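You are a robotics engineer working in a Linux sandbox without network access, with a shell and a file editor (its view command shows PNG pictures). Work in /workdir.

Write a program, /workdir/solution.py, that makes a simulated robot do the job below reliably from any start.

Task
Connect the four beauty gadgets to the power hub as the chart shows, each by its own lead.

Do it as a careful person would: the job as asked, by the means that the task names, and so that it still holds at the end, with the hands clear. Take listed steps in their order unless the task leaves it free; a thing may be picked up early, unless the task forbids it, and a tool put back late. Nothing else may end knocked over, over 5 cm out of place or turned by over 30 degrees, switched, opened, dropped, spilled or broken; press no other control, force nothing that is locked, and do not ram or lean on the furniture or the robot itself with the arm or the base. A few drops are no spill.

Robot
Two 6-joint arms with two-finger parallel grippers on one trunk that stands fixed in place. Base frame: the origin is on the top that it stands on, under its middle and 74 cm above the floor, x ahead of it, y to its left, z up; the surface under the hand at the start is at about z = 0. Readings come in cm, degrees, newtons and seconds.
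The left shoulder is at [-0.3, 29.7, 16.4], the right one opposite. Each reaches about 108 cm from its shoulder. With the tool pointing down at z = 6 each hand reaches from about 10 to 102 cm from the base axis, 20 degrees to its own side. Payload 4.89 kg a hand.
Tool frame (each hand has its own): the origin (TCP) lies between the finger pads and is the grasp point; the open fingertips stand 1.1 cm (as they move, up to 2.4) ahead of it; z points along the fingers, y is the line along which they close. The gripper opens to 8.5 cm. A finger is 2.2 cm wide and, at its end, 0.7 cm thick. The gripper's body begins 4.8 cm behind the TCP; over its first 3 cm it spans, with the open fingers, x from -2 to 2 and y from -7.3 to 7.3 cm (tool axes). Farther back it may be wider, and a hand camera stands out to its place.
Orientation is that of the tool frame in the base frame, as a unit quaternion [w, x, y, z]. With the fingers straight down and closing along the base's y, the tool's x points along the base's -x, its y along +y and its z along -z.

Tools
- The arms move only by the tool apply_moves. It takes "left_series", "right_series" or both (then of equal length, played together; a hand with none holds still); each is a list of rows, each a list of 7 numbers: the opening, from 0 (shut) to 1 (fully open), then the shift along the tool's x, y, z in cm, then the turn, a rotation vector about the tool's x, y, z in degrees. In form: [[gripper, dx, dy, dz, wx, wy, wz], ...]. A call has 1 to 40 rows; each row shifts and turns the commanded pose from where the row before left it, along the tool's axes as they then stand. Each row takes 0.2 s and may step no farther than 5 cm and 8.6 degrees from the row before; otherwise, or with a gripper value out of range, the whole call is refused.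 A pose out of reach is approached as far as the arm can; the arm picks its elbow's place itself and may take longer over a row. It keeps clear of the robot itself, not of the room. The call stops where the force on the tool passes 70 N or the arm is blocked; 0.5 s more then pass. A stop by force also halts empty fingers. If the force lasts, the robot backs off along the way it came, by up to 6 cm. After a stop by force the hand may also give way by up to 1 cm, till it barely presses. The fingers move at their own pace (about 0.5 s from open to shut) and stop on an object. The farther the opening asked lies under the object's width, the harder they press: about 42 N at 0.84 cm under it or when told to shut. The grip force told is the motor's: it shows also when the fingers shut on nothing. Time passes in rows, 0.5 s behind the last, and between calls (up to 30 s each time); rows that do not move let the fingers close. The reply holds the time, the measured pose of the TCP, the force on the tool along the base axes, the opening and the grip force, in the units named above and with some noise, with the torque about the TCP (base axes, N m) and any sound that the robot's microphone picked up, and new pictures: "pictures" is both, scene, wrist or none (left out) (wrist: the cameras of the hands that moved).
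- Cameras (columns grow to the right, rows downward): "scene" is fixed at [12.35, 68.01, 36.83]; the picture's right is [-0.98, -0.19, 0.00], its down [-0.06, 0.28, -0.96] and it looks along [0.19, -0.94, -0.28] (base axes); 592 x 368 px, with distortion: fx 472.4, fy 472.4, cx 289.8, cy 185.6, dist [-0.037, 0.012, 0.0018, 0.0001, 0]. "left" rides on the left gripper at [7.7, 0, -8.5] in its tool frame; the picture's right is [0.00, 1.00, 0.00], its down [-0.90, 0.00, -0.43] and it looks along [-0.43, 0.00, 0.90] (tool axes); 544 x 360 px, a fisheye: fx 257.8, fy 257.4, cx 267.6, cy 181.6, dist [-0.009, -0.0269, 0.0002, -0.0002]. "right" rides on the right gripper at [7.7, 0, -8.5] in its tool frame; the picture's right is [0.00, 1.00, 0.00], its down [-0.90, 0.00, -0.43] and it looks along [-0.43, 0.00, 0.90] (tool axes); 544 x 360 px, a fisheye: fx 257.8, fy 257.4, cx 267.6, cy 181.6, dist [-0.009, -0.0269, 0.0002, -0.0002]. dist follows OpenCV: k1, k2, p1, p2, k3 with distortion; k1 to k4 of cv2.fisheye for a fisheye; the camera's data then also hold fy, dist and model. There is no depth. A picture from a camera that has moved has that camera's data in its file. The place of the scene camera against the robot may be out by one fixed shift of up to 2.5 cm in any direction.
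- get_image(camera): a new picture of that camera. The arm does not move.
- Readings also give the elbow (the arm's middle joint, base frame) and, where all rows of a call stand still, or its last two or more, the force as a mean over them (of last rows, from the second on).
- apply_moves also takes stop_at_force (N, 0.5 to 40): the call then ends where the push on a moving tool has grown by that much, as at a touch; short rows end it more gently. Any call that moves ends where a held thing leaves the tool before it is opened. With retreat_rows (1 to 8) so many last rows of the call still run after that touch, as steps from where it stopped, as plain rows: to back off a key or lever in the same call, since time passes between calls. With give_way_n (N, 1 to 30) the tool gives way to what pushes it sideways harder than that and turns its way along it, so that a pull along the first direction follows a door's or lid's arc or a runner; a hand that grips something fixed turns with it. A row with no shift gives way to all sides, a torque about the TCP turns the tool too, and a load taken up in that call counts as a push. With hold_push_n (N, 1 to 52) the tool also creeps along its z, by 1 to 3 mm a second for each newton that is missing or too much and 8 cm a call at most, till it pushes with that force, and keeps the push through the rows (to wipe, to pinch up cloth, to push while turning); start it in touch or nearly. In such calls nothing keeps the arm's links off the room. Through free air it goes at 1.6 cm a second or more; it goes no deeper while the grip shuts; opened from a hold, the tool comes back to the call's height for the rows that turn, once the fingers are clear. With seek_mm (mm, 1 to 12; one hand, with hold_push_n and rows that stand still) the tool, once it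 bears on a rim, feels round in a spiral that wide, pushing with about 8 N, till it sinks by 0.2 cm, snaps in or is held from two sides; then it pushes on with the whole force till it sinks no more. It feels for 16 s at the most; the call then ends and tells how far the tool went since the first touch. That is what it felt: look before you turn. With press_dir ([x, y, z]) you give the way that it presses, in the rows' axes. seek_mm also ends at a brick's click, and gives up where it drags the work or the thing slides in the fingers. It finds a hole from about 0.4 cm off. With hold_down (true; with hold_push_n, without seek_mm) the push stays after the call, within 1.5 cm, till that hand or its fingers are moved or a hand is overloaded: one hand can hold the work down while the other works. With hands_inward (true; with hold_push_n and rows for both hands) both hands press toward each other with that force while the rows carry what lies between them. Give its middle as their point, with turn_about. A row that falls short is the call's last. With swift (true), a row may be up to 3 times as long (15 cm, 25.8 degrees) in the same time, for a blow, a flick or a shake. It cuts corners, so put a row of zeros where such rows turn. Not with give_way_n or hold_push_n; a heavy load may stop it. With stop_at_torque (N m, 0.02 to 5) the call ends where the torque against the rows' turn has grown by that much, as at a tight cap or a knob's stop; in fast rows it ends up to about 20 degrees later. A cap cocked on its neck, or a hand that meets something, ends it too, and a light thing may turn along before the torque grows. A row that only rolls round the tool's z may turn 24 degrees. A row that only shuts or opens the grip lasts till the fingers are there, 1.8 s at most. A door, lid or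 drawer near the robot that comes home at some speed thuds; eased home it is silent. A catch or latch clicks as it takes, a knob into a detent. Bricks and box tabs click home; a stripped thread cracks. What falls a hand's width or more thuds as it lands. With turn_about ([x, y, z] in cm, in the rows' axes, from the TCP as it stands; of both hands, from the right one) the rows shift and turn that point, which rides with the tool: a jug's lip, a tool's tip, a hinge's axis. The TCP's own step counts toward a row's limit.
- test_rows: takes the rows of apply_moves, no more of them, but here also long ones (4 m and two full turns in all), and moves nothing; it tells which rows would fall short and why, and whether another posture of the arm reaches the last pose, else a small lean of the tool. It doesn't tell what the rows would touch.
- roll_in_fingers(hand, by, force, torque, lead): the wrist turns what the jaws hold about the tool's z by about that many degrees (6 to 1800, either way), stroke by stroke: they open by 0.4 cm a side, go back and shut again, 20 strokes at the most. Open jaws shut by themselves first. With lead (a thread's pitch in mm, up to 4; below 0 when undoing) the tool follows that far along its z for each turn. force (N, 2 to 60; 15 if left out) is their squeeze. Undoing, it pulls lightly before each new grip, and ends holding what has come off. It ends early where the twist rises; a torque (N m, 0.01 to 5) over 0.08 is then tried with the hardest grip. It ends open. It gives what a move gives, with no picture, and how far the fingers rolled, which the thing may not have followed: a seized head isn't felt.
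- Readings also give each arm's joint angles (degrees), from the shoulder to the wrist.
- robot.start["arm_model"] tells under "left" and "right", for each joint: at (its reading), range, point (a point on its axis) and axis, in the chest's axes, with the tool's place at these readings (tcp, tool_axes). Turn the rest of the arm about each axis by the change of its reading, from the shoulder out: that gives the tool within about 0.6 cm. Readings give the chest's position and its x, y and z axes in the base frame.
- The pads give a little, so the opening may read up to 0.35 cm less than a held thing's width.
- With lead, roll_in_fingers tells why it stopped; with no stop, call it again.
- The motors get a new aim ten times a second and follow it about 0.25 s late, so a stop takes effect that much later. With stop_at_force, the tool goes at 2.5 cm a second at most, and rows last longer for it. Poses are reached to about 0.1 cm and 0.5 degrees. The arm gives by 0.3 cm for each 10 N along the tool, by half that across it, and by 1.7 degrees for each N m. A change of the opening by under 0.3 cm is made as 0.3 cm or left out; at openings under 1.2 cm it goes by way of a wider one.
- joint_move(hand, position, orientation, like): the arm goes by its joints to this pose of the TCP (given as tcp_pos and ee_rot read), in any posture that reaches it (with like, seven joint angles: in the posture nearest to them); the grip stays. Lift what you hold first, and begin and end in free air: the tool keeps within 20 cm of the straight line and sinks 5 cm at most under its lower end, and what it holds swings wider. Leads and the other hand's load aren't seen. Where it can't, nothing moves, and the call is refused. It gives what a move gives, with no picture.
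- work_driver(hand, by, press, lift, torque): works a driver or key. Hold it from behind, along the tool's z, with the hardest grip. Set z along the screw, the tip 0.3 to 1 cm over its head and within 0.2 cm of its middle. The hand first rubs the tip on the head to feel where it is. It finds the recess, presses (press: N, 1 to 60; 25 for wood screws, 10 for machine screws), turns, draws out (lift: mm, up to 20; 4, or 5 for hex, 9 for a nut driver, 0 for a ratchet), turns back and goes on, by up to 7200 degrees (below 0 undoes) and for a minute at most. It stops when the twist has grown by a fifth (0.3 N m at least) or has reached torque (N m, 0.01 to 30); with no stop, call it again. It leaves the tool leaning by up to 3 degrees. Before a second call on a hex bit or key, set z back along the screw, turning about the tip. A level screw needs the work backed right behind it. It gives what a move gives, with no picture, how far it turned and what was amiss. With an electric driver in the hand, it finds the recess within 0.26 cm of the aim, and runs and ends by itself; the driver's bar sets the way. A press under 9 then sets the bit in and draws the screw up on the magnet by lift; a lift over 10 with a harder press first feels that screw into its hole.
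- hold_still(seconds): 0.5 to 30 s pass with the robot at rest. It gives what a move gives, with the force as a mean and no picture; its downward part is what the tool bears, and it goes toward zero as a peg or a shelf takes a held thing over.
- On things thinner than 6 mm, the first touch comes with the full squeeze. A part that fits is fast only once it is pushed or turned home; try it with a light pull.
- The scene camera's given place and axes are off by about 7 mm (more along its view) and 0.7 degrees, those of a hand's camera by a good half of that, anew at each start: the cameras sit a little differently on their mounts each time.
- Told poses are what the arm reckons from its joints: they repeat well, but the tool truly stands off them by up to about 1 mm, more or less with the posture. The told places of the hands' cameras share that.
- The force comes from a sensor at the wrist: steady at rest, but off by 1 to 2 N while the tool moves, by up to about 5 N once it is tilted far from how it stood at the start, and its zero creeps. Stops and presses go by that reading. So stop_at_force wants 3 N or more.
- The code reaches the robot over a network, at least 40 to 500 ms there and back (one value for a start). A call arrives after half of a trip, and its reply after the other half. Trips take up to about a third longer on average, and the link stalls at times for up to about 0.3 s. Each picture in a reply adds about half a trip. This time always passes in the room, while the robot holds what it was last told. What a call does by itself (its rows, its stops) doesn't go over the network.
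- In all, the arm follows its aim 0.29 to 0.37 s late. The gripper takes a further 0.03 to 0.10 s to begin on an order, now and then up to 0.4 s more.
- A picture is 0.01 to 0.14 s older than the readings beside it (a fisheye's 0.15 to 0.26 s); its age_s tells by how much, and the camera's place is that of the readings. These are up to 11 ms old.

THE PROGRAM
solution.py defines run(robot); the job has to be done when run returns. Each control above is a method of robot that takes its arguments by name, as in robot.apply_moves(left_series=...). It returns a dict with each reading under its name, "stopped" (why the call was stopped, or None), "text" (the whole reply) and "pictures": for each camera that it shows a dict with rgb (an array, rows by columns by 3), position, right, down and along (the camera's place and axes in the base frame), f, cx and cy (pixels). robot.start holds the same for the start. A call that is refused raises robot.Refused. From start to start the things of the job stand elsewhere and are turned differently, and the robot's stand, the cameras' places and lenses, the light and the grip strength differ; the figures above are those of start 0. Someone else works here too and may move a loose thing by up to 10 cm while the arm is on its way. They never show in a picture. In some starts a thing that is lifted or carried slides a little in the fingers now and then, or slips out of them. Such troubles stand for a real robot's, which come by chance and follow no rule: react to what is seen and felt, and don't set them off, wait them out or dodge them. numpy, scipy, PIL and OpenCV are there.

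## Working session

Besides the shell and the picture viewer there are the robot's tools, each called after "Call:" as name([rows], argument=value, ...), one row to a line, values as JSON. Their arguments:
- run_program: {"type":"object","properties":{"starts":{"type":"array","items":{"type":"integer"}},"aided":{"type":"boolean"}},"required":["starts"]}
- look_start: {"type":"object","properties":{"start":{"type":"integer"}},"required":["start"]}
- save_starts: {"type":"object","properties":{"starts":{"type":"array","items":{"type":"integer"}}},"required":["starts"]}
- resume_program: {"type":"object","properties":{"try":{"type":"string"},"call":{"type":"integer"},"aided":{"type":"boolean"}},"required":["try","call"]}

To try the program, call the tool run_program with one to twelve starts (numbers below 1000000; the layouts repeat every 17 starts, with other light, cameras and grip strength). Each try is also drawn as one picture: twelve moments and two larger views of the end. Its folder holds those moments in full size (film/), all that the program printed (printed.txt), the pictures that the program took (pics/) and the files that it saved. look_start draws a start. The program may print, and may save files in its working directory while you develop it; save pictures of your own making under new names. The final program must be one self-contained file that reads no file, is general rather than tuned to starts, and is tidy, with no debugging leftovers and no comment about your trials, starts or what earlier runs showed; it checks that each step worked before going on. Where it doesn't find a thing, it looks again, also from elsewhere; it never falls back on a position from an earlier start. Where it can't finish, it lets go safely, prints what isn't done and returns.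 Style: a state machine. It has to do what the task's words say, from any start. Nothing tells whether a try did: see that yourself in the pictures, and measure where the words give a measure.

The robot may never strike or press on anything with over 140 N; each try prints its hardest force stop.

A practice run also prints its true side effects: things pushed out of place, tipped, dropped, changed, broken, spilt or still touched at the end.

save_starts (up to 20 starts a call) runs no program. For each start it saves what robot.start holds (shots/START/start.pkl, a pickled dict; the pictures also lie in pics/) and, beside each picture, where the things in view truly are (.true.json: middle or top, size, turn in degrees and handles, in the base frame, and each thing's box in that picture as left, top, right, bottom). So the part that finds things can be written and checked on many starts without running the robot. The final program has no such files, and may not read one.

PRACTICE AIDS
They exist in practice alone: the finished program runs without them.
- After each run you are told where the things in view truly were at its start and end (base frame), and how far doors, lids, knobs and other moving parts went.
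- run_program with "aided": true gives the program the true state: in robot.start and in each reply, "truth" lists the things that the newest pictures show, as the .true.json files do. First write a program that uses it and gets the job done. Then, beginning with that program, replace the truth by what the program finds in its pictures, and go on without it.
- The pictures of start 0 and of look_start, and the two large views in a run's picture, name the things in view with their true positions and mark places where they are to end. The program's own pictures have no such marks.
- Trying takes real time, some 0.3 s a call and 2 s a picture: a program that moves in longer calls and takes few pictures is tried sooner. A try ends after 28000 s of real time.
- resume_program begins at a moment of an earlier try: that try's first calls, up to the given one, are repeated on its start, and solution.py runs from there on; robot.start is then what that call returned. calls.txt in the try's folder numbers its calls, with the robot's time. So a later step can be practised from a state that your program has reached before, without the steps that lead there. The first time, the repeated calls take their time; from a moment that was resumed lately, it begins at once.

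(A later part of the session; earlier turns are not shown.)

View /workdir/view/scene0.png

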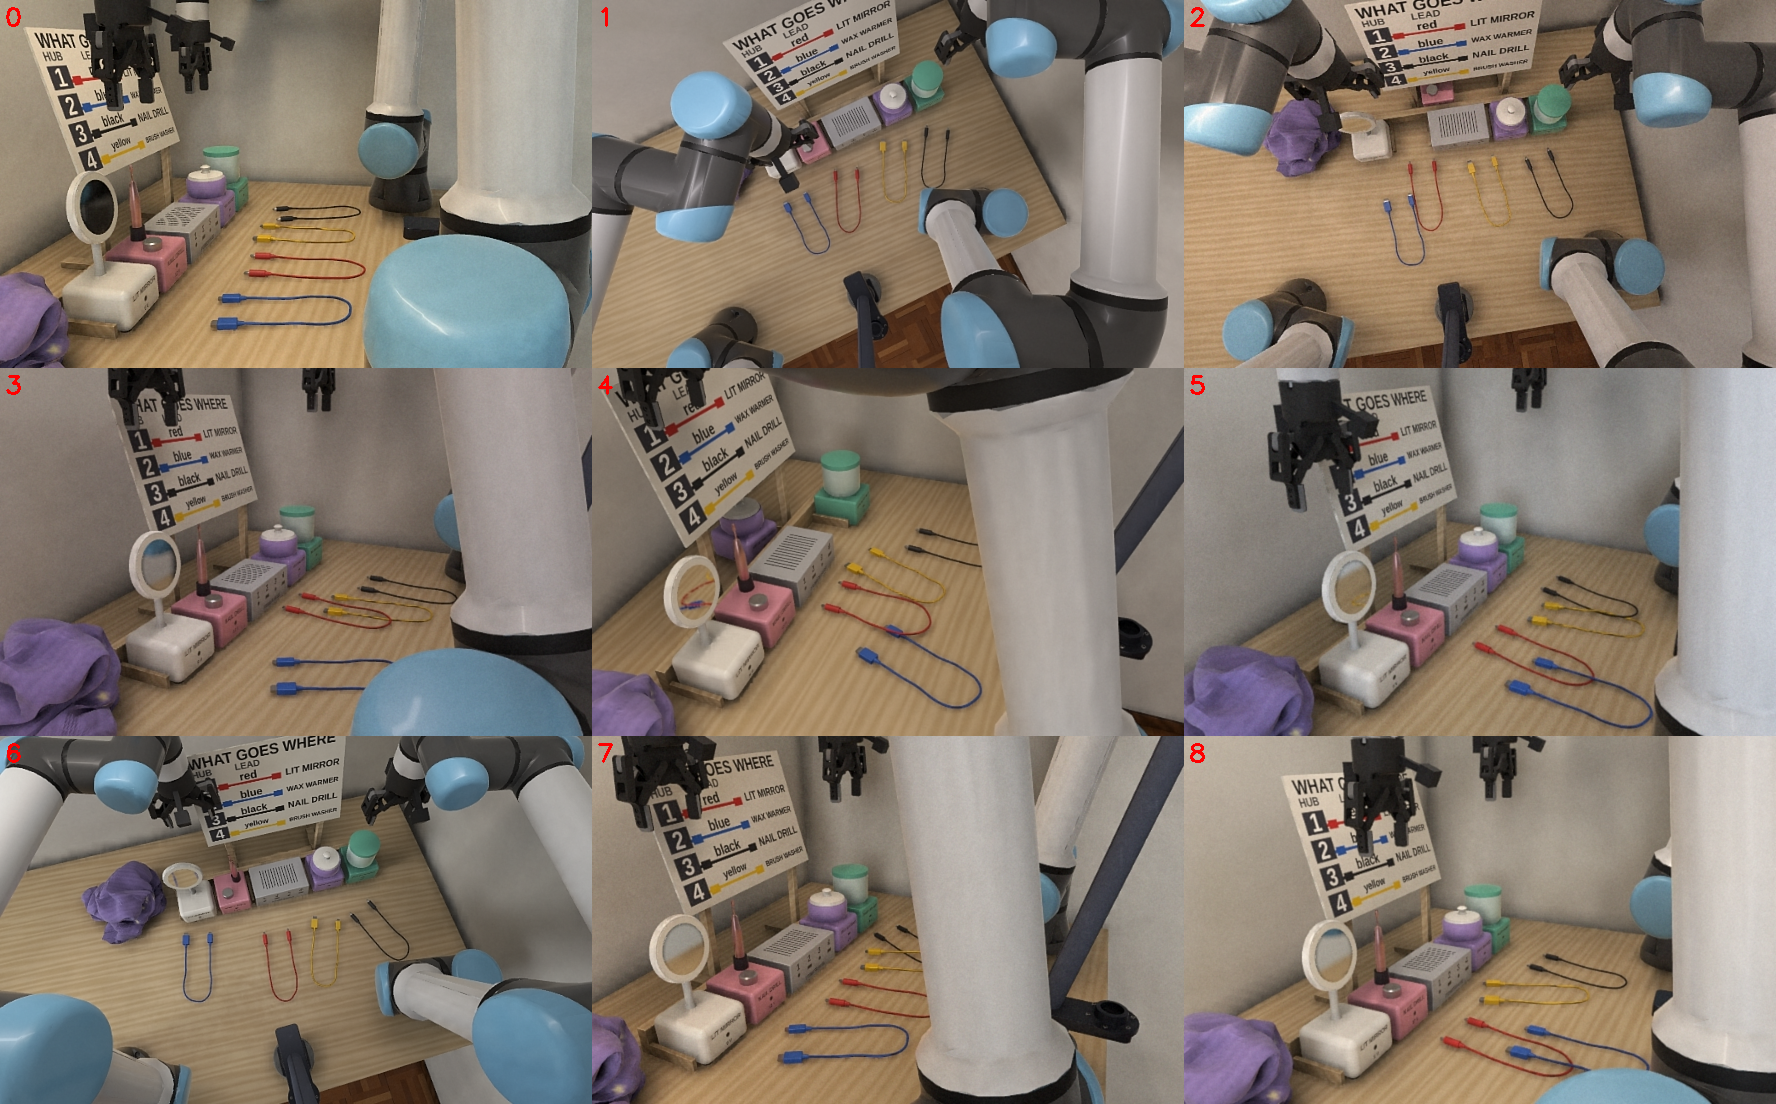

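View /workdir/view/scene1.png

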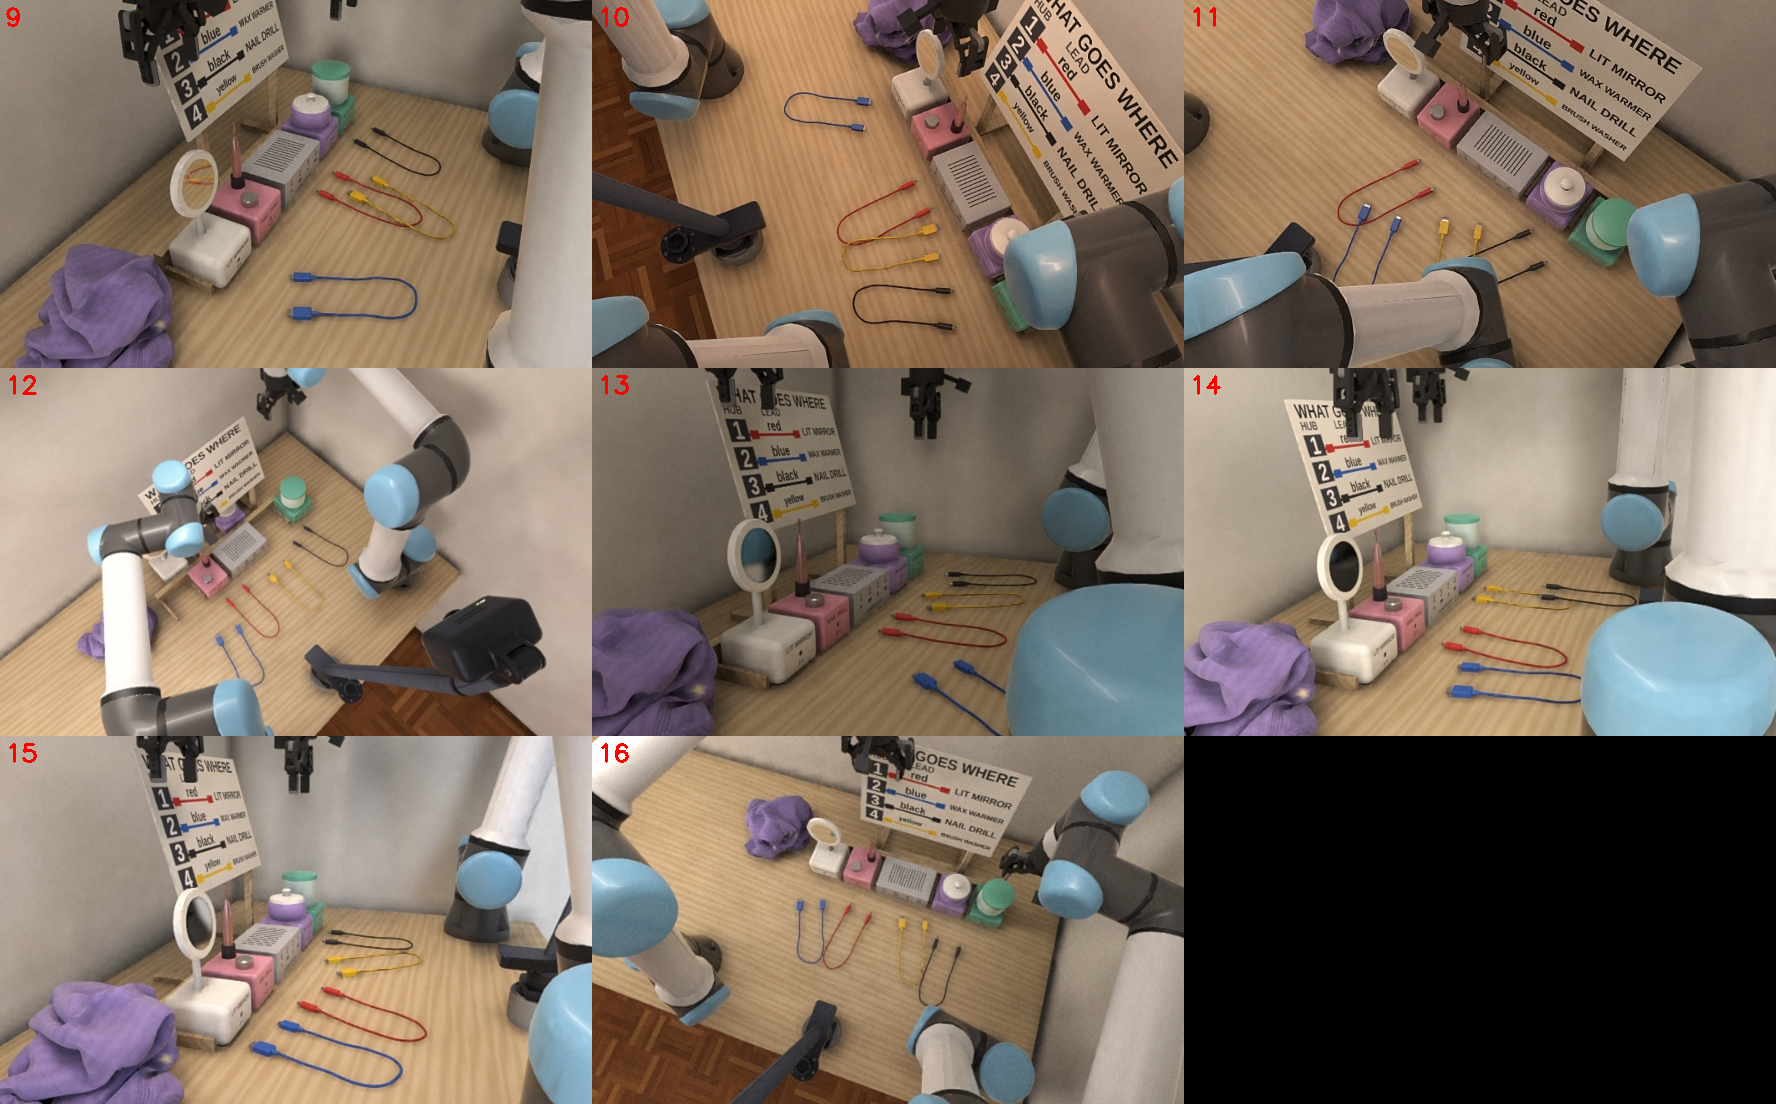

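```bash
cd /workdir; python3 -c "
import json,pickle
for i in range(17):
    th={}
    for c in ['scene','left','right']:
        for t in json.load(open(f'shots/{i}/pics/000_{c}.true.json'))['things']:
            th[(t['name'],tuple(t['centre']))]=t
    d=pickle.load(open(f'shots/{i}/start.pkl','rb'))
    print('---',i,d['left_tcp_pos'],d['right_tcp_pos'],d['chest position'],d['arm_model']['left']['point'][0],d['arm_model']['right']['point'][0], d['pictures']['scene']['position'])
    for k in sorted(th):
        t=th[k]
        if 'lead' in k[0]: continue
        print('  ',t['name'],t['centre'],t.get('size'),t.get('yaw'),t.get('tilt'),t.get('foot_top_z'))
"
```

```text
--- 0 [47.16, 5.86, 29.33] [54.93, -39.09, 27.47] [0.0, -0.0, 16.41] [6.0, 42.0, 0.0] [6.0, -42.0, 0.0] [12.35 68.01 36.83]
   black plug [30.6, -25.1, 0.6] [1.2, 1.2, 4.6] -70.0 90 [0.0, 1.2]
   black plug [32.9, -31.5, 0.6] [1.2, 1.2, 4.6] -70.0 90 [0.0, 1.2]
   blue plug [30.6, 16.0, 0.5] [1.8, 1.0, 4.5] -77.0 90 [0.0, 1.0]
   blue plug [32.0, 9.4, 0.5] [1.4, 0.9, 4.2] -77.0 90 [0.0, 0.9]
   brush washer [47.5, -33.0, 7.1] [9.2, 10.0, 14.2] -90.0 0 [0.0, 14.2]
   lit mirror [47.5, 15.8, 10.5] [9.8, 10.0, 20.9] -90.0 0 [0.0, 20.9]
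   nail drill [47.5, 5.2, 9.4] [8.8, 10.0, 18.8] -90.0 0 [0.0, 18.8]
   red plug [30.3, 1.1, 0.6] [1.2, 1.2, 4.6] -84.0 90 [0.0, 1.2]
   red plug [31.1, -5.7, 0.6] [1.2, 1.2, 4.6] -84.0 90 [0.0, 1.2]
   wax warmer [47.5, -22.4, 6.3] [9.2, 10.0, 12.5] -90.0 0 [0.0, 12.5]
   yellow plug [32.8, -13.7, 0.5] [1.8, 1.0, 4.5] -85.0 90 [0.0, 1.0]
   yellow plug [33.2, -20.5, 0.5] [1.4, 0.9, 4.2] -85.0 90 [0.0, 0.9]
--- 1 [38.69, -3.5, 33.37] [41.56, -45.23, 34.97] [-0.0, 0.03, 16.4] [6.0, 42.0, 0.0] [6.0, -42.0, 0.0] [ 19.7  -17.21  95.99]
   black plug [31.9, -44.3, 0.6] [1.2, 1.2, 4.6] -122.0 90 [0.0, 1.2]
   black plug [35.6, -38.5, 0.6] [1.2, 1.2, 4.6] -122.0 90 [0.0, 1.2]
   blue plug [33.0, 10.8, 0.5] [1.8, 1.0, 4.5] -88.0 90 [0.0, 1.0]
   blue plug [33.1, 4.0, 0.5] [1.4, 0.9, 4.2] -88.0 90 [0.0, 0.9]
   brush washer [47.5, -43.0, 7.1] [9.2, 10.0, 14.2] -90.0 0 [0.0, 14.2]
   lit mirror [47.5, 5.8, 10.5] [9.8, 10.0, 20.9] -90.0 0 [0.0, 20.9]
   nail drill [47.5, -4.8, 9.4] [8.8, 10.0, 18.8] -90.0 0 [0.0, 18.8]
   red plug [33.0, -13.1, 0.6] [1.2, 1.2, 4.6] -112.0 90 [0.0, 1.2]
   red plug [35.6, -6.9, 0.6] [1.2, 1.2, 4.6] -112.0 90 [0.0, 1.2]
   wax warmer [47.5, -32.4, 6.3] [9.2, 10.0, 12.5] -90.0 0 [0.0, 12.5]
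   yellow plug [34.5, -30.4, 0.5] [1.4, 0.9, 4.2] -115.0 90 [0.0, 0.9]
   yellow plug [37.5, -24.3, 0.5] [1.8, 1.0, 4.5] -115.0 90 [0.0, 1.0]
--- 2 [46.41, 9.88, 36.8] [43.87, -34.94, 33.12] [0.0, 0.0, 16.41] [6.0, 42.0, 0.0] [6.0, -42.0, 0.0] [19.66 -8.19 96.87]
   black plug [34.7, -26.4, 0.6] [1.2, 1.2, 4.6] -77.0 90 [0.0, 1.2]
   black plug [36.3, -33.0, 0.6] [1.2, 1.2, 4.6] -77.0 90 [0.0, 1.2]
   blue plug [29.1, 14.5, 0.5] [1.8, 1.0, 4.5] -85.0 90 [0.0, 1.0]
   blue plug [29.6, 7.7, 0.5] [1.4, 0.9, 4.2] -85.0 90 [0.0, 0.9]
   brush washer [47.5, -33.0, 7.1] [9.2, 10.0, 14.2] -90.0 0 [0.0, 14.2]
   lit mirror [47.5, 15.8, 10.5] [9.8, 10.0, 20.9] -90.0 0 [0.0, 20.9]
   power hub [47.5, -8.5, 3.1] [15.6, 10.0, 6.2] -90.0 0 [0.0, 6.2]
   red plug [38.3, -0.1, 0.6] [1.2, 1.2, 4.6] -92.0 90 [0.0, 1.2]
   red plug [38.6, 6.7, 0.6] [1.2, 1.2, 4.6] -92.0 90 [0.0, 1.2]
   wax warmer [47.5, -22.4, 6.3] [9.2, 10.0, 12.5] -90.0 0 [0.0, 12.5]
   yellow plug [36.0, -10.2, 0.5] [1.8, 1.0, 4.5] -82.0 90 [0.0, 1.0]
   yellow plug [36.8, -17.0, 0.5] [1.4, 0.9, 4.2] -82.0 90 [0.0, 0.9]
--- 3 [55.85, 5.09, 35.55] [43.16, -35.83, 36.93] [-0.01, 0.0, 16.4] [6.0, 42.0, 0.0] [6.0, -42.0, 0.0] [ 5.68 63.02 38.93]
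   black plug [26.8, -29.4, 0.6] [1.2, 1.2, 4.6] -92.0 90 [0.0, 1.2]
   black plug [27.1, -22.6, 0.6] [1.2, 1.2, 4.6] -92.0 90 [0.0, 1.2]
   blue plug [28.5, 15.3, 0.5] [1.8, 1.0, 4.5] -64.0 90 [0.0, 1.0]
   blue plug [31.4, 9.2, 0.5] [1.4, 0.9, 4.2] -64.0 90 [0.0, 0.9]
   brush washer [47.5, -33.0, 7.1] [9.2, 10.0, 14.2] -90.0 0 [0.0, 14.2]
   lit mirror [47.5, 15.8, 10.5] [9.8, 10.0, 20.9] -90.0 0 [0.0, 20.9]
   nail drill [47.5, 5.2, 9.4] [8.8, 10.0, 18.8] -90.0 0 [0.0, 18.8]
   red plug [37.1, -14.5, 0.6] [1.2, 1.2, 4.6] -94.0 90 [0.0, 1.2]
   red plug [37.6, -7.7, 0.6] [1.2, 1.2, 4.6] -94.0 90 [-0.1, 1.2]
   wax warmer [47.5, -22.4, 6.3] [9.2, 10.0, 12.5] -90.0 0 [0.0, 12.5]
   yellow plug [30.0, -10.2, 0.5] [1.8, 1.0, 4.5] -81.0 90 [0.0, 1.0]
   yellow plug [30.9, -17.0, 0.5] [1.4, 0.9, 4.2] -81.0 90 [0.0, 0.9]
--- 4 [56.07, 1.93, 35.65] [42.54, -36.56, 30.21] [-0.01, -0.02, 16.39] [6.0, 42.0, 0.0] [6.0, -42.0, 0.0] [ 8.06 54.44 60.  ]
   black plug [27.5, -30.6, 0.6] [1.2, 1.2, 4.6] -95.0 90 [0.0, 1.2]
   black plug [28.0, -23.8, 0.6] [1.2, 1.2, 4.6] -95.0 90 [0.0, 1.2]
   blue plug [25.0, -0.3, 0.5] [1.4, 0.9, 4.2] -110.0 90 [0.0, 0.9]
   blue plug [27.4, 6.1, 0.5] [1.8, 1.0, 4.5] -110.0 90 [0.0, 1.0]
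   brush washer [47.5, -33.0, 7.1] [9.2, 10.0, 14.2] -90.0 0 [0.0, 14.2]
   lit mirror [47.5, 15.8, 10.5] [9.8, 10.0, 20.9] -90.0 0 [0.0, 20.9]
   nail drill [47.5, 5.2, 9.4] [8.8, 10.0, 18.8] -90.0 0 [0.0, 18.8]
   red plug [36.5, -8.9, 0.6] [1.2, 1.2, 4.6] -94.0 90 [0.0, 1.2]
   red plug [37.0, -2.1, 0.6] [1.2, 1.2, 4.6] -94.0 90 [0.0, 1.2]
   wax warmer [60.7, -13.3, 6.3] [9.2, 10.0, 12.5] -99.0 0 [0.0, 12.5]
   yellow plug [35.0, -20.3, 0.5] [1.4, 0.9, 4.2] -110.0 90 [0.0, 0.9]
   yellow plug [37.4, -14.0, 0.5] [1.8, 1.0, 4.5] -110.0 90 [0.0, 1.0]
--- 5 [54.65, 12.72, 27.49] [42.67, -36.51, 36.04] [-0.0, 0.01, 16.4] [6.0, 42.0, 0.0] [6.0, -42.0, 0.0] [ 9.34 61.42 46.34]
   black plug [30.7, -30.7, 0.6] [1.2, 1.2, 4.6] -109.0 90 [-0.1, 1.2]
   black plug [31.9, -24.0, 0.6] [1.2, 1.2, 4.6] -107.0 90 [0.0, 1.2]
   blue plug [25.2, -0.2, 0.5] [1.4, 0.9, 4.2] -92.0 90 [0.0, 0.9]
   blue plug [26.7, 7.1, 0.5] [1.8, 1.0, 4.5] -94.0 90 [0.0, 1.0]
   brush washer [47.5, -33.0, 7.1] [9.2, 10.0, 14.2] -90.0 0 [0.0, 14.2]
   lit mirror [47.5, 15.8, 10.5] [9.8, 10.0, 20.9] -90.0 0 [0.0, 20.9]
   nail drill [47.5, 5.2, 9.4] [8.8, 10.0, 18.8] -90.0 0 [0.0, 18.8]
   purple pyjama top [52.8, 34.7, 4.4] None None None None
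   red plug [34.4, -6.4, 0.6] [1.2, 1.2, 4.6] -101.0 90 [0.0, 1.2]
   red plug [35.7, 0.3, 0.6] [1.2, 1.2, 4.6] -101.0 90 [0.0, 1.2]
   yellow plug [29.7, -18.6, 0.5] [1.4, 0.9, 4.2] -79.0 90 [0.0, 0.9]
   yellow plug [30.1, -12.2, 0.5] [1.8, 1.0, 4.5] -82.0 90 [0.0, 1.0]
--- 6 [55.28, 9.37, 28.94] [44.33, -34.36, 28.86] [0.01, 0.02, 16.4] [6.0, 42.0, 0.0] [6.0, -42.0, 0.0] [ 2.47  0.13 92.66]
   black plug [31.5, -27.2, 0.6] [1.2, 1.2, 4.6] -67.0 90 [0.0, 1.2]
   black plug [34.2, -33.4, 0.6] [1.2, 1.2, 4.6] -67.0 90 [0.0, 1.2]
   blue plug [36.3, 14.6, 0.5] [1.4, 0.9, 4.2] -101.0 90 [0.0, 0.9]
   blue plug [37.7, 21.3, 0.5] [1.8, 1.0, 4.5] -101.0 90 [0.0, 1.0]
   brush washer [47.5, -33.0, 7.1] [9.2, 10.0, 14.2] -90.0 0 [0.0, 14.2]
   lit mirror [47.5, 15.8, 10.5] [9.8, 10.0, 20.9] -90.0 0 [0.0, 20.9]
   nail drill [47.5, 5.2, 9.4] [8.8, 10.0, 18.8] -90.0 0 [0.0, 18.8]
   red plug [31.3, -7.3, 0.6] [1.2, 1.2, 4.6] -96.0 90 [0.0, 1.2]
   red plug [32.0, -0.5, 0.6] [1.2, 1.2, 4.6] -96.0 90 [0.0, 1.2]
   wax warmer [47.5, -22.4, 6.3] [9.2, 10.0, 12.5] -90.0 0 [0.0, 12.5]
   yellow plug [30.5, -21.7, 0.5] [1.4, 0.9, 4.2] -110.0 90 [0.0, 0.9]
   yellow plug [33.0, -15.4, 0.5] [1.8, 1.0, 4.5] -110.0 90 [0.0, 1.0]
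--- 7 [55.63, 7.38, 32.54] [46.74, -31.03, 31.18] [0.01, 0.02, 16.39] [6.0, 42.0, 0.0] [6.0, -42.0, 0.0] [-0.39 57.7  47.57]
   black plug [34.7, -34.0, 0.6] [1.2, 1.2, 4.6] -117.0 90 [-0.1, 1.2]
   black plug [37.8, -28.1, 0.6] [1.2, 1.2, 4.6] -118.0 90 [0.0, 1.2]
   blue plug [32.6, 13.6, 0.5] [1.8, 1.0, 4.5] -61.0 90 [0.0, 1.0]
   blue plug [35.8, 7.6, 0.5] [1.4, 0.9, 4.2] -61.0 90 [0.0, 0.9]
   brush washer [47.5, -33.0, 7.1] [9.2, 10.0, 14.2] -90.0 0 [0.0, 14.2]
   lit mirror [47.5, 15.8, 10.5] [9.8, 10.0, 20.9] -90.0 0 [0.0, 20.9]
   nail drill [47.5, 5.2, 9.4] [8.8, 10.0, 18.8] -90.0 0 [0.0, 18.8]
   red plug [33.7, -1.5, 0.6] [1.2, 1.2, 4.6] -81.0 90 [0.0, 1.2]
   red plug [34.7, -8.2, 0.6] [1.2, 1.2, 4.6] -81.0 90 [0.0, 1.2]
   wax warmer [47.5, -22.4, 6.3] [9.2, 10.0, 12.5] -90.0 0 [0.0, 12.5]
   yellow plug [33.5, -15.0, 0.5] [1.8, 1.0, 4.5] -70.0 90 [0.0, 1.0]
   yellow plug [35.8, -21.4, 0.5] [1.4, 0.9, 4.2] -70.0 89 [0.0, 1.0]
--- 8 [47.36, 3.27, 29.5] [44.23, -34.55, 34.37] [0.01, -0.01, 16.42] [6.0, 42.0, 0.0] [6.0, -42.0, 0.0] [ 3.92 61.46 41.31]
   black plug [30.5, -31.3, 0.6] [1.2, 1.2, 4.6] -101.0 90 [0.0, 1.2]
   black plug [31.8, -24.6, 0.6] [1.2, 1.2, 4.6] -101.0 90 [0.0, 1.2]
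   blue plug [24.2, -1.6, 0.5] [1.4, 0.9, 4.2] -91.0 90 [0.0, 0.9]
   blue plug [24.5, 5.2, 0.5] [1.8, 1.0, 4.5] -92.0 89 [0.0, 1.0]
   brush washer [47.5, -33.0, 7.1] [9.2, 10.0, 14.2] -90.0 0 [0.0, 14.2]
   lit mirror [47.5, 15.8, 10.5] [9.8, 10.0, 20.9] -90.0 0 [0.0, 20.9]
   nail drill [47.5, 5.2, 9.4] [8.8, 10.0, 18.8] -90.0 0 [0.0, 18.8]
   power hub [47.5, -8.5, 3.1] [15.6, 10.0, 6.2] -90.0 0 [0.0, 6.2]
   red plug [34.0, 0.1, 0.6] [1.2, 1.2, 4.6] -97.0 90 [0.0, 1.2]
   red plug [34.9, 6.9, 0.6] [1.2, 1.2, 4.6] -97.0 90 [0.0, 1.2]
   yellow plug [34.8, -8.3, 0.5] [1.8, 1.0, 4.5] -69.0 90 [0.0, 1.0]
   yellow plug [37.1, -14.7, 0.5] [1.4, 0.9, 4.2] -69.0 90 [0.0, 0.9]
--- 9 [55.39, 8.97, 30.12] [45.43, -32.89, 27.31] [-0.0, -0.0, 16.4] [6.0, 42.0, 0.0] [6.0, -42.0, 0.0] [12.37 57.07 59.59]
   black plug [35.1, -33.5, 0.6] [1.2, 1.2, 4.6] -109.0 90 [0.0, 1.2]
   black plug [37.4, -27.1, 0.6] [1.2, 1.2, 4.6] -109.0 90 [0.0, 1.2]
   blue plug [30.1, 18.8, 0.5] [1.8, 1.0, 4.5] -65.0 90 [0.0, 1.0]
   blue plug [32.8, 12.6, 0.5] [1.4, 0.9, 4.2] -65.0 90 [0.0, 0.9]
   brush washer [47.5, -33.0, 7.1] [9.2, 10.0, 14.2] -90.0 0 [0.0, 14.2]
   lit mirror [47.5, 15.8, 10.5] [9.8, 10.0, 20.9] -90.0 0 [0.0, 20.9]
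   nail drill [47.5, 5.2, 9.4] [8.8, 10.0, 18.8] -90.0 0 [0.0, 18.8]
   red plug [36.8, -14.2, 0.6] [1.2, 1.2, 4.6] -97.0 90 [0.0, 1.2]
   red plug [37.3, -7.4, 0.6] [1.2, 1.2, 4.6] -99.0 90 [0.0, 1.2]
   wax warmer [47.5, -22.4, 6.3] [9.2, 10.0, 12.5] -90.0 0 [0.0, 12.5]
   yellow plug [29.5, -16.1, 0.5] [1.4, 0.9, 4.2] -105.0 90 [0.0, 0.9]
   yellow plug [31.7, -9.7, 0.5] [1.8, 1.0, 4.5] -106.0 90 [0.0, 1.0]
--- 10 [46.92, 7.03, 29.26] [45.25, -33.14, 30.26] [-0.01, 0.01, 16.41] [6.0, 42.0, 0.0] [6.0, -42.0, 0.0] [ 17.98 -33.57  91.35]
   black plug [31.2, -31.4, 0.6] [1.2, 1.2, 4.6] -121.0 90 [0.0, 1.2]
   black plug [33.8, -25.3, 0.6] [1.2, 1.2, 4.6] -117.0 90 [0.0, 1.2]
   blue plug [31.9, 14.5, 0.5] [1.4, 0.9, 4.2] -122.0 90 [0.0, 0.9]
   blue plug [35.6, 20.2, 0.5] [1.8, 1.0, 4.5] -122.0 90 [0.0, 1.0]
   brush washer [47.5, -33.0, 7.1] [9.2, 10.0, 14.2] -90.0 0 [0.0, 14.2]
   lit mirror [47.5, 15.8, 10.5] [9.8, 10.0, 20.9] -90.0 0 [0.0, 20.9]
   nail drill [47.5, 5.2, 9.4] [8.8, 10.0, 18.8] -90.0 0 [0.0, 18.8]
   red plug [36.6, -2.5, 0.6] [1.2, 1.2, 4.6] -86.0 90 [0.0, 1.2]
   red plug [37.0, -9.3, 0.6] [1.2, 1.2, 4.6] -86.0 90 [0.0, 1.2]
   wax warmer [47.5, -22.4, 6.3] [9.2, 10.0, 12.5] -90.0 0 [0.0, 12.5]
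   yellow plug [34.3, -18.4, 0.5] [1.4, 0.9, 4.2] -103.0 90 [0.0, 0.9]
   yellow plug [36.5, -13.1, 0.5] [1.8, 1.0, 4.5] -96.0 90 [0.0, 1.0]
--- 11 [47.05, -6.08, 26.45] [38.8, -51.11, 32.1] [0.0, 0.01, 16.41] [6.0, 42.0, 0.0] [6.0, -42.0, 0.0] [ 14.09 -32.27  97.77]
   black plug [29.2, -37.2, 0.6] [1.2, 1.2, 4.6] -120.0 90 [-0.1, 1.2]
   black plug [32.7, -31.3, 0.6] [1.2, 1.2, 4.6] -120.0 90 [0.0, 1.2]
   blue plug [16.5, -3.4, 0.5] [1.8, 1.0, 4.5] -74.0 89 [0.0, 1.0]
   blue plug [18.4, -10.0, 0.5] [1.4, 0.9, 4.2] -73.0 90 [0.0, 0.9]
   brush washer [41.7, -43.2, 7.1] [9.2, 10.0, 14.2] -88.0 0 [0.0, 14.2]
   lit mirror [42.5, 5.8, 10.5] [9.8, 10.0, 20.9] -90.0 0 [0.0, 20.9]
   nail drill [42.5, -4.8, 9.4] [8.8, 10.0, 18.8] -90.0 0 [0.0, 18.8]
   power hub [42.5, -18.5, 3.1] [15.6, 10.0, 6.2] -90.0 0 [0.0, 6.2]
   red plug [27.4, -10.6, 0.6] [1.2, 1.2, 4.6] -115.0 90 [0.0, 1.2]
   red plug [30.2, -4.4, 0.6] [1.2, 1.2, 4.6] -115.0 90 [0.0, 1.2]
   yellow plug [24.0, -18.1, 0.5] [1.8, 1.0, 4.5] -61.0 90 [0.0, 1.0]
   yellow plug [27.2, -24.1, 0.5] [1.4, 0.9, 4.2] -62.0 88 [0.0, 1.0]
--- 12 [47.44, 2.56, 29.53] [59.27, -39.14, 36.23] [-0.01, 0.01, 16.4] [6.0, 42.0, 0.0] [6.0, -42.0, 0.0] [ -4.81  18.89 131.77]
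   black plug [36.5, -24.0, 0.6] [1.2, 1.2, 4.6] -77.0 90 [0.0, 1.2]
   black plug [38.0, -30.6, 0.6] [1.2, 1.2, 4.6] -77.0 90 [0.0, 1.2]
   blue plug [28.3, 9.6, 0.5] [1.4, 0.9, 4.2] -103.0 90 [0.0, 0.9]
   blue plug [30.0, 16.2, 0.5] [1.8, 1.0, 4.5] -103.0 90 [0.0, 1.0]
   lit mirror [59.8, 11.6, 10.5] [9.8, 10.0, 20.9] -91.0 0 [0.0, 20.9]
   nail drill [47.5, 5.2, 9.4] [8.8, 10.0, 18.8] -90.0 0 [0.0, 18.8]
   power hub [47.5, -8.5, 3.1] [15.6, 10.0, 6.2] -90.0 0 [0.0, 6.2]
   red plug [36.9, -0.9, 0.6] [1.2, 1.2, 4.6] -90.0 90 [0.0, 1.2]
   red plug [36.9, 5.9, 0.6] [1.2, 1.2, 4.6] -90.0 90 [0.0, 1.2]
   wax warmer [59.8, -13.6, 6.3] [9.2, 10.0, 12.5] -93.0 0 [0.0, 12.5]
   yellow plug [33.3, -16.5, 0.5] [1.4, 0.9, 4.2] -89.0 90 [0.0, 0.9]
   yellow plug [33.3, -9.7, 0.5] [1.8, 1.0, 4.5] -89.0 90 [0.0, 1.0]
--- 13 [55.77, 5.91, 36.66] [42.34, -36.86, 31.41] [-0.02, 0.01, 16.4] [6.0, 42.0, 0.0] [6.0, -42.0, 0.0] [10.27 65.44 32.3 ]
   black plug [31.9, -28.8, 0.6] [1.2, 1.2, 4.6] -67.0 90 [0.0, 1.2]
   black plug [34.6, -35.1, 0.6] [1.2, 1.2, 4.6] -67.0 90 [0.0, 1.2]
   blue plug [22.1, 6.7, 0.5] [1.4, 0.9, 4.2] -123.0 90 [0.0, 0.9]
   blue plug [25.9, 12.3, 0.5] [1.8, 1.0, 4.5] -123.0 90 [0.0, 1.0]
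   brush washer [47.5, -33.0, 7.1] [9.2, 10.0, 14.2] -90.0 0 [0.0, 14.2]
   lit mirror [47.5, 15.8, 10.5] [9.8, 10.0, 20.9] -90.0 0 [0.0, 20.9]
   nail drill [47.5, 5.2, 9.4] [8.8, 10.0, 18.8] -90.0 0 [0.0, 18.8]
   red plug [35.8, -0.2, 0.6] [1.2, 1.2, 4.6] -86.0 90 [0.0, 1.2]
   red plug [36.3, -7.0, 0.6] [1.2, 1.2, 4.6] -86.0 90 [0.0, 1.2]
   wax warmer [47.5, -22.4, 6.3] [9.2, 10.0, 12.5] -90.0 0 [0.0, 12.5]
   yellow plug [31.9, -14.1, 0.5] [1.8, 1.0, 4.5] -61.0 90 [0.0, 1.0]
   yellow plug [35.2, -20.1, 0.5] [1.4, 0.9, 4.2] -61.0 90 [0.0, 0.9]
--- 14 [46.78, 8.15, 34.63] [56.8, -37.96, 36.27] [-0.0, -0.01, 16.41] [6.0, 42.0, 0.0] [6.0, -42.0, 0.0] [ 8.83 72.13 37.39]
   black plug [24.5, -20.5, 0.6] [1.2, 1.2, 4.6] -89.0 88 [0.0, 1.3]
   black plug [24.7, -27.3, 0.6] [1.2, 1.2, 4.6] -89.0 90 [0.0, 1.2]
   blue plug [29.6, 18.0, 0.5] [1.8, 1.0, 4.5] -80.0 90 [0.0, 1.0]
   blue plug [30.6, 11.3, 0.5] [1.4, 0.9, 4.2] -80.0 90 [0.0, 0.9]
   brush washer [47.5, -33.0, 7.1] [9.2, 10.0, 14.2] -90.0 0 [0.0, 14.2]
   lit mirror [47.5, 15.8, 10.5] [9.8, 10.0, 20.9] -90.0 0 [0.0, 20.9]
   nail drill [47.5, 5.2, 9.4] [8.8, 10.0, 18.8] -90.0 0 [0.0, 18.8]
   power hub [47.5, -8.5, 3.1] [15.6, 10.0, 6.2] -90.0 0 [0.0, 6.2]
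   red plug [34.6, -0.8, 0.6] [1.2, 1.2, 4.6] -97.0 90 [0.0, 1.2]
   red plug [35.4, 6.0, 0.6] [1.2, 1.2, 4.6] -97.0 90 [0.0, 1.2]
   yellow plug [36.8, -22.6, 0.5] [1.4, 0.9, 4.2] -92.0 90 [0.0, 0.9]
   yellow plug [37.1, -15.8, 0.5] [1.8, 1.0, 4.5] -92.0 90 [0.0, 1.0]
--- 15 [55.79, 6.49, 35.79] [46.91, -30.71, 33.48] [0.0, 0.02, 16.41] [6.0, 42.0, 0.0] [6.0, -42.0, 0.0] [18.37 69.1  35.91]
   black plug [37.7, -24.3, 0.6] [1.2, 1.2, 4.6] -88.0 90 [0.0, 1.2]
   black plug [37.9, -31.1, 0.6] [1.2, 1.2, 4.6] -88.0 90 [0.0, 1.2]
   blue plug [36.0, 12.9, 0.5] [1.4, 0.9, 4.2] -103.0 90 [0.0, 0.9]
   blue plug [37.7, 19.5, 0.5] [1.8, 1.0, 4.5] -103.0 90 [0.0, 1.0]
   brush washer [47.5, -33.0, 7.1] [9.2, 10.0, 14.2] -90.0 0 [0.0, 14.2]
   lit mirror [47.5, 15.8, 10.5] [9.8, 10.0, 20.9] -90.0 0 [0.0, 20.9]
   nail drill [47.5, 5.2, 9.4] [8.8, 10.0, 18.8] -90.0 0 [0.0, 18.8]
   red plug [32.5, 0.1, 0.6] [1.2, 1.2, 4.6] -111.0 90 [0.0, 1.2]
   red plug [34.9, 6.5, 0.6] [1.2, 1.2, 4.6] -111.0 90 [0.0, 1.2]
   wax warmer [47.5, -22.4, 6.3] [9.2, 10.0, 12.5] -90.0 0 [0.0, 12.5]
   yellow plug [31.3, -8.8, 0.5] [1.8, 1.0, 4.5] -55.0 90 [0.0, 1.0]
   yellow plug [35.1, -14.4, 0.5] [1.4, 0.9, 4.2] -55.0 90 [0.0, 0.9]
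--- 16 [56.03, 2.93, 36.6] [44.35, -34.37, 30.28] [0.01, 0.02, 16.4] [6.0, 42.0, 0.0] [6.0, -42.0, 0.0] [ 10.04 -14.19  94.62]
   black plug [32.6, -28.9, 0.6] [1.2, 1.2, 4.6] -93.0 90 [0.0, 1.2]
   black plug [32.9, -22.1, 0.6] [1.2, 1.2, 4.6] -93.0 90 [0.0, 1.2]
   blue plug [31.1, 19.7, 0.5] [1.8, 1.0, 4.5] -69.0 90 [0.0, 1.0]
   blue plug [33.4, 13.3, 0.5] [1.4, 0.9, 4.2] -69.0 90 [0.0, 0.9]
   brush washer [47.5, -33.0, 7.1] [9.2, 10.0, 14.2] -90.0 0 [0.0, 14.2]
   lit mirror [47.5, 15.8, 10.5] [9.8, 10.0, 20.9] -90.0 0 [0.0, 20.9]
   nail drill [47.5, 5.2, 9.4] [8.8, 10.0, 18.8] -90.0 0 [0.0, 18.8]
   red plug [33.6, -1.1, 0.6] [1.2, 1.2, 4.6] -98.0 90 [0.0, 1.2]
   red plug [34.5, 5.7, 0.6] [1.2, 1.2, 4.6] -98.0 90 [0.0, 1.2]
   wax warmer [47.5, -22.4, 6.3] [9.2, 10.0, 12.5] -90.0 0 [0.0, 12.5]
   yellow plug [35.5, -11.1, 0.5] [1.8, 1.0, 4.5] -77.0 90 [0.0, 1.0]
   yellow plug [37.0, -17.7, 0.5] [1.4, 0.9, 4.2] -77.0 90 [0.0, 0.9]
```

View /workdir/view/left0.png

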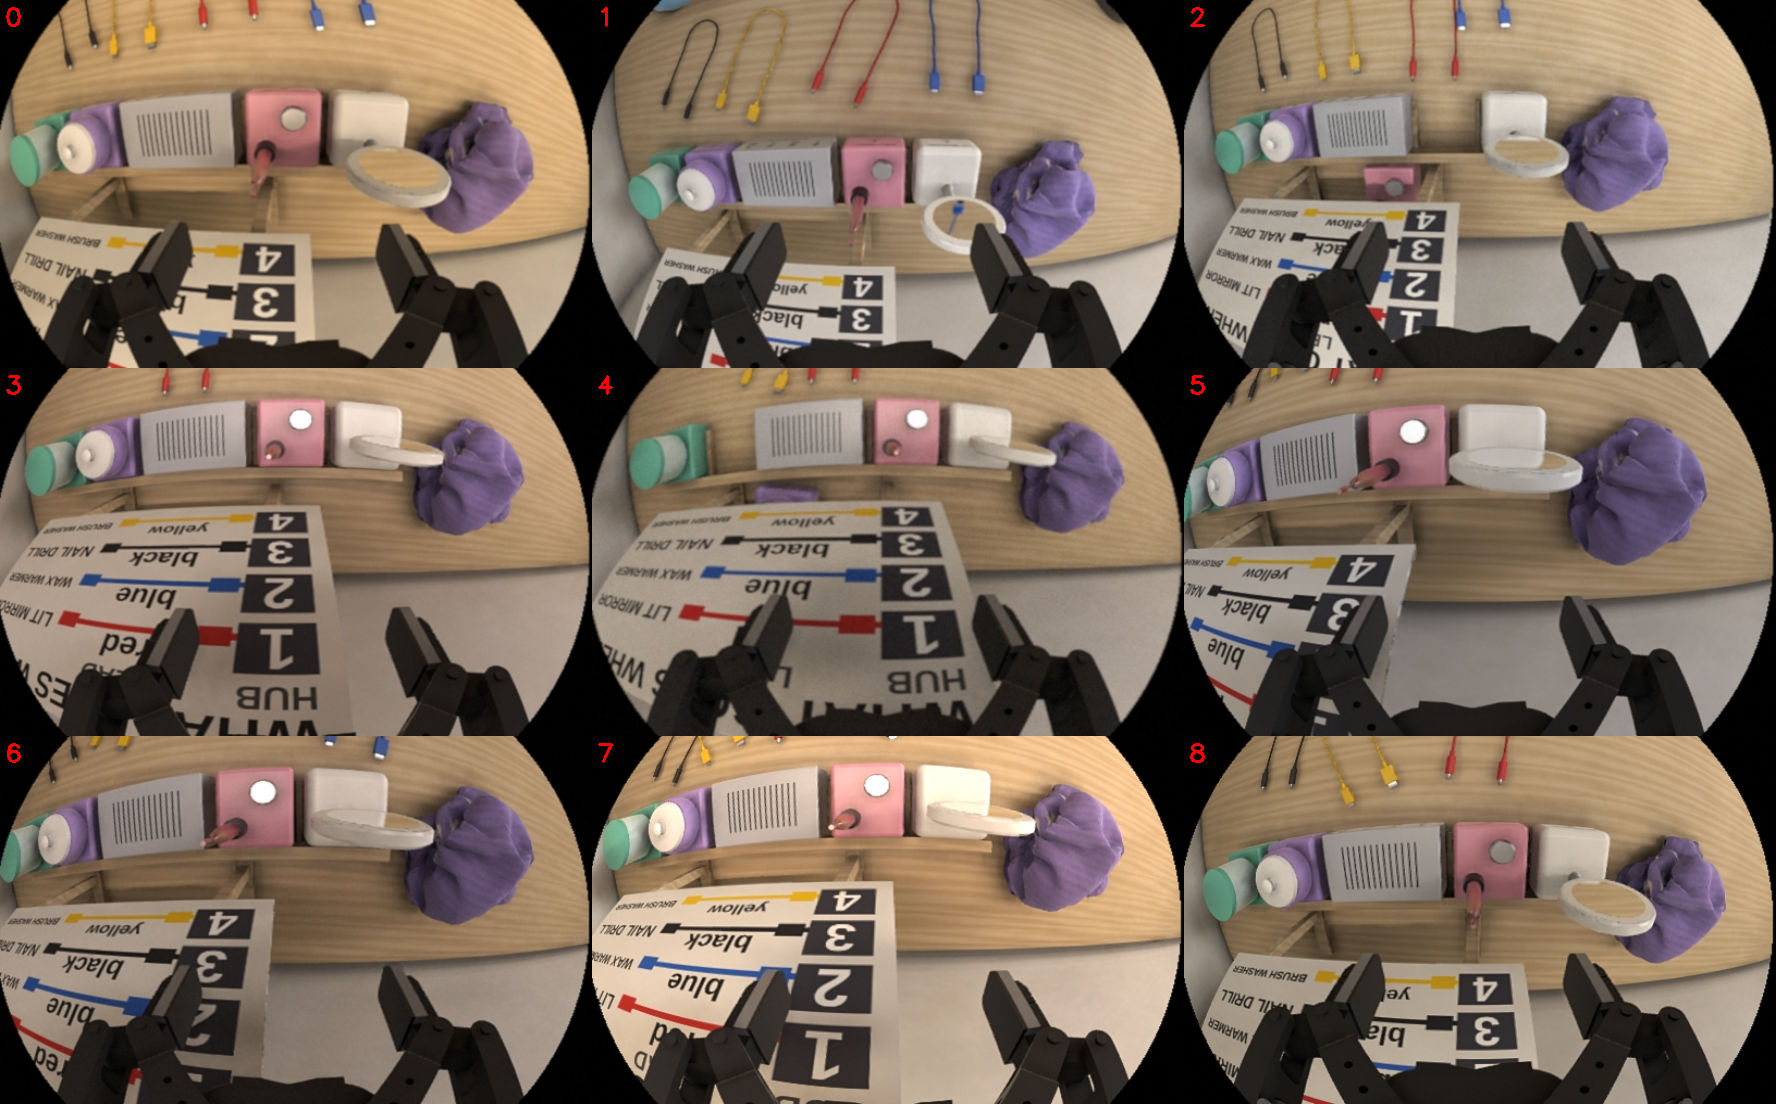

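Call:
look_start(start=12)

```text
time_s: 0.0
left_tcp_pos: [47.44, 2.56, 29.53]
left_ee_rot: [0.0, -0.001, 1.0, 0.0]
left_wrist_force: [0.0, 0.0, 0.0]
left_moment: [0.0, 0.0, 0.0]
left_width: 8.52
left_grasp_force: 0.1
left_joint angles: [30.0, 9.1, 0.0, 87.7, 96.8, 89.9, 30.1]
left_elbow: [11.4, 38.01, 58.41]
right_tcp_pos: [59.27, -39.14, 36.23]
right_ee_rot: [0.0, -0.001, 1.0, -0.001]
right_wrist_force: [0.0, 0.0, 0.0]
right_moment: [0.0, 0.0, 0.0]
right_width: 8.52
right_grasp_force: 0.1
right_joint angles: [-11.4, 3.3, 0.0, 84.3, 87.6, 90.1, -11.5]
right_elbow: [8.61, -41.81, 58.8]
chest position: [-0.01, 0.01, 16.4]
chest axes: [[1.0, 0.0004, 0.0], [-0.0004, 1.0, 0.0], [0.0, 0.0, 1.0]]
pictures: runs/002_start12/pics/000_scene.png, runs/002_start12/pics/000_right.png, runs/002_start12/pics/000_left.png
```

```bash
cd /workdir; python3 -c "
import cv2, numpy as np
for i in (2,4,12,11):
    ims=[cv2.resize(cv2.imread(f'shots/{i}/pics/000_{n}.png'),None,fx=1.6,fy=1.6,interpolation=cv2.INTER_CUBIC) for n in ('scene','left','right')]
    W=ims[0].shape[1];H=ims[0].shape[0]
    o=np.zeros((2*H,2*W,3),np.uint8)
    o[:H,:W]=ims[0]; o[H:H+ims[1].shape[0],:ims[1].shape[1]]=ims[1]; o[H:H+ims[1].shape[0],W:W+ims[1].shape[1]]=ims[2]
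    cv2.imwrite(f'view/s{i}.png',o)
"
```

```text
(no output)
```

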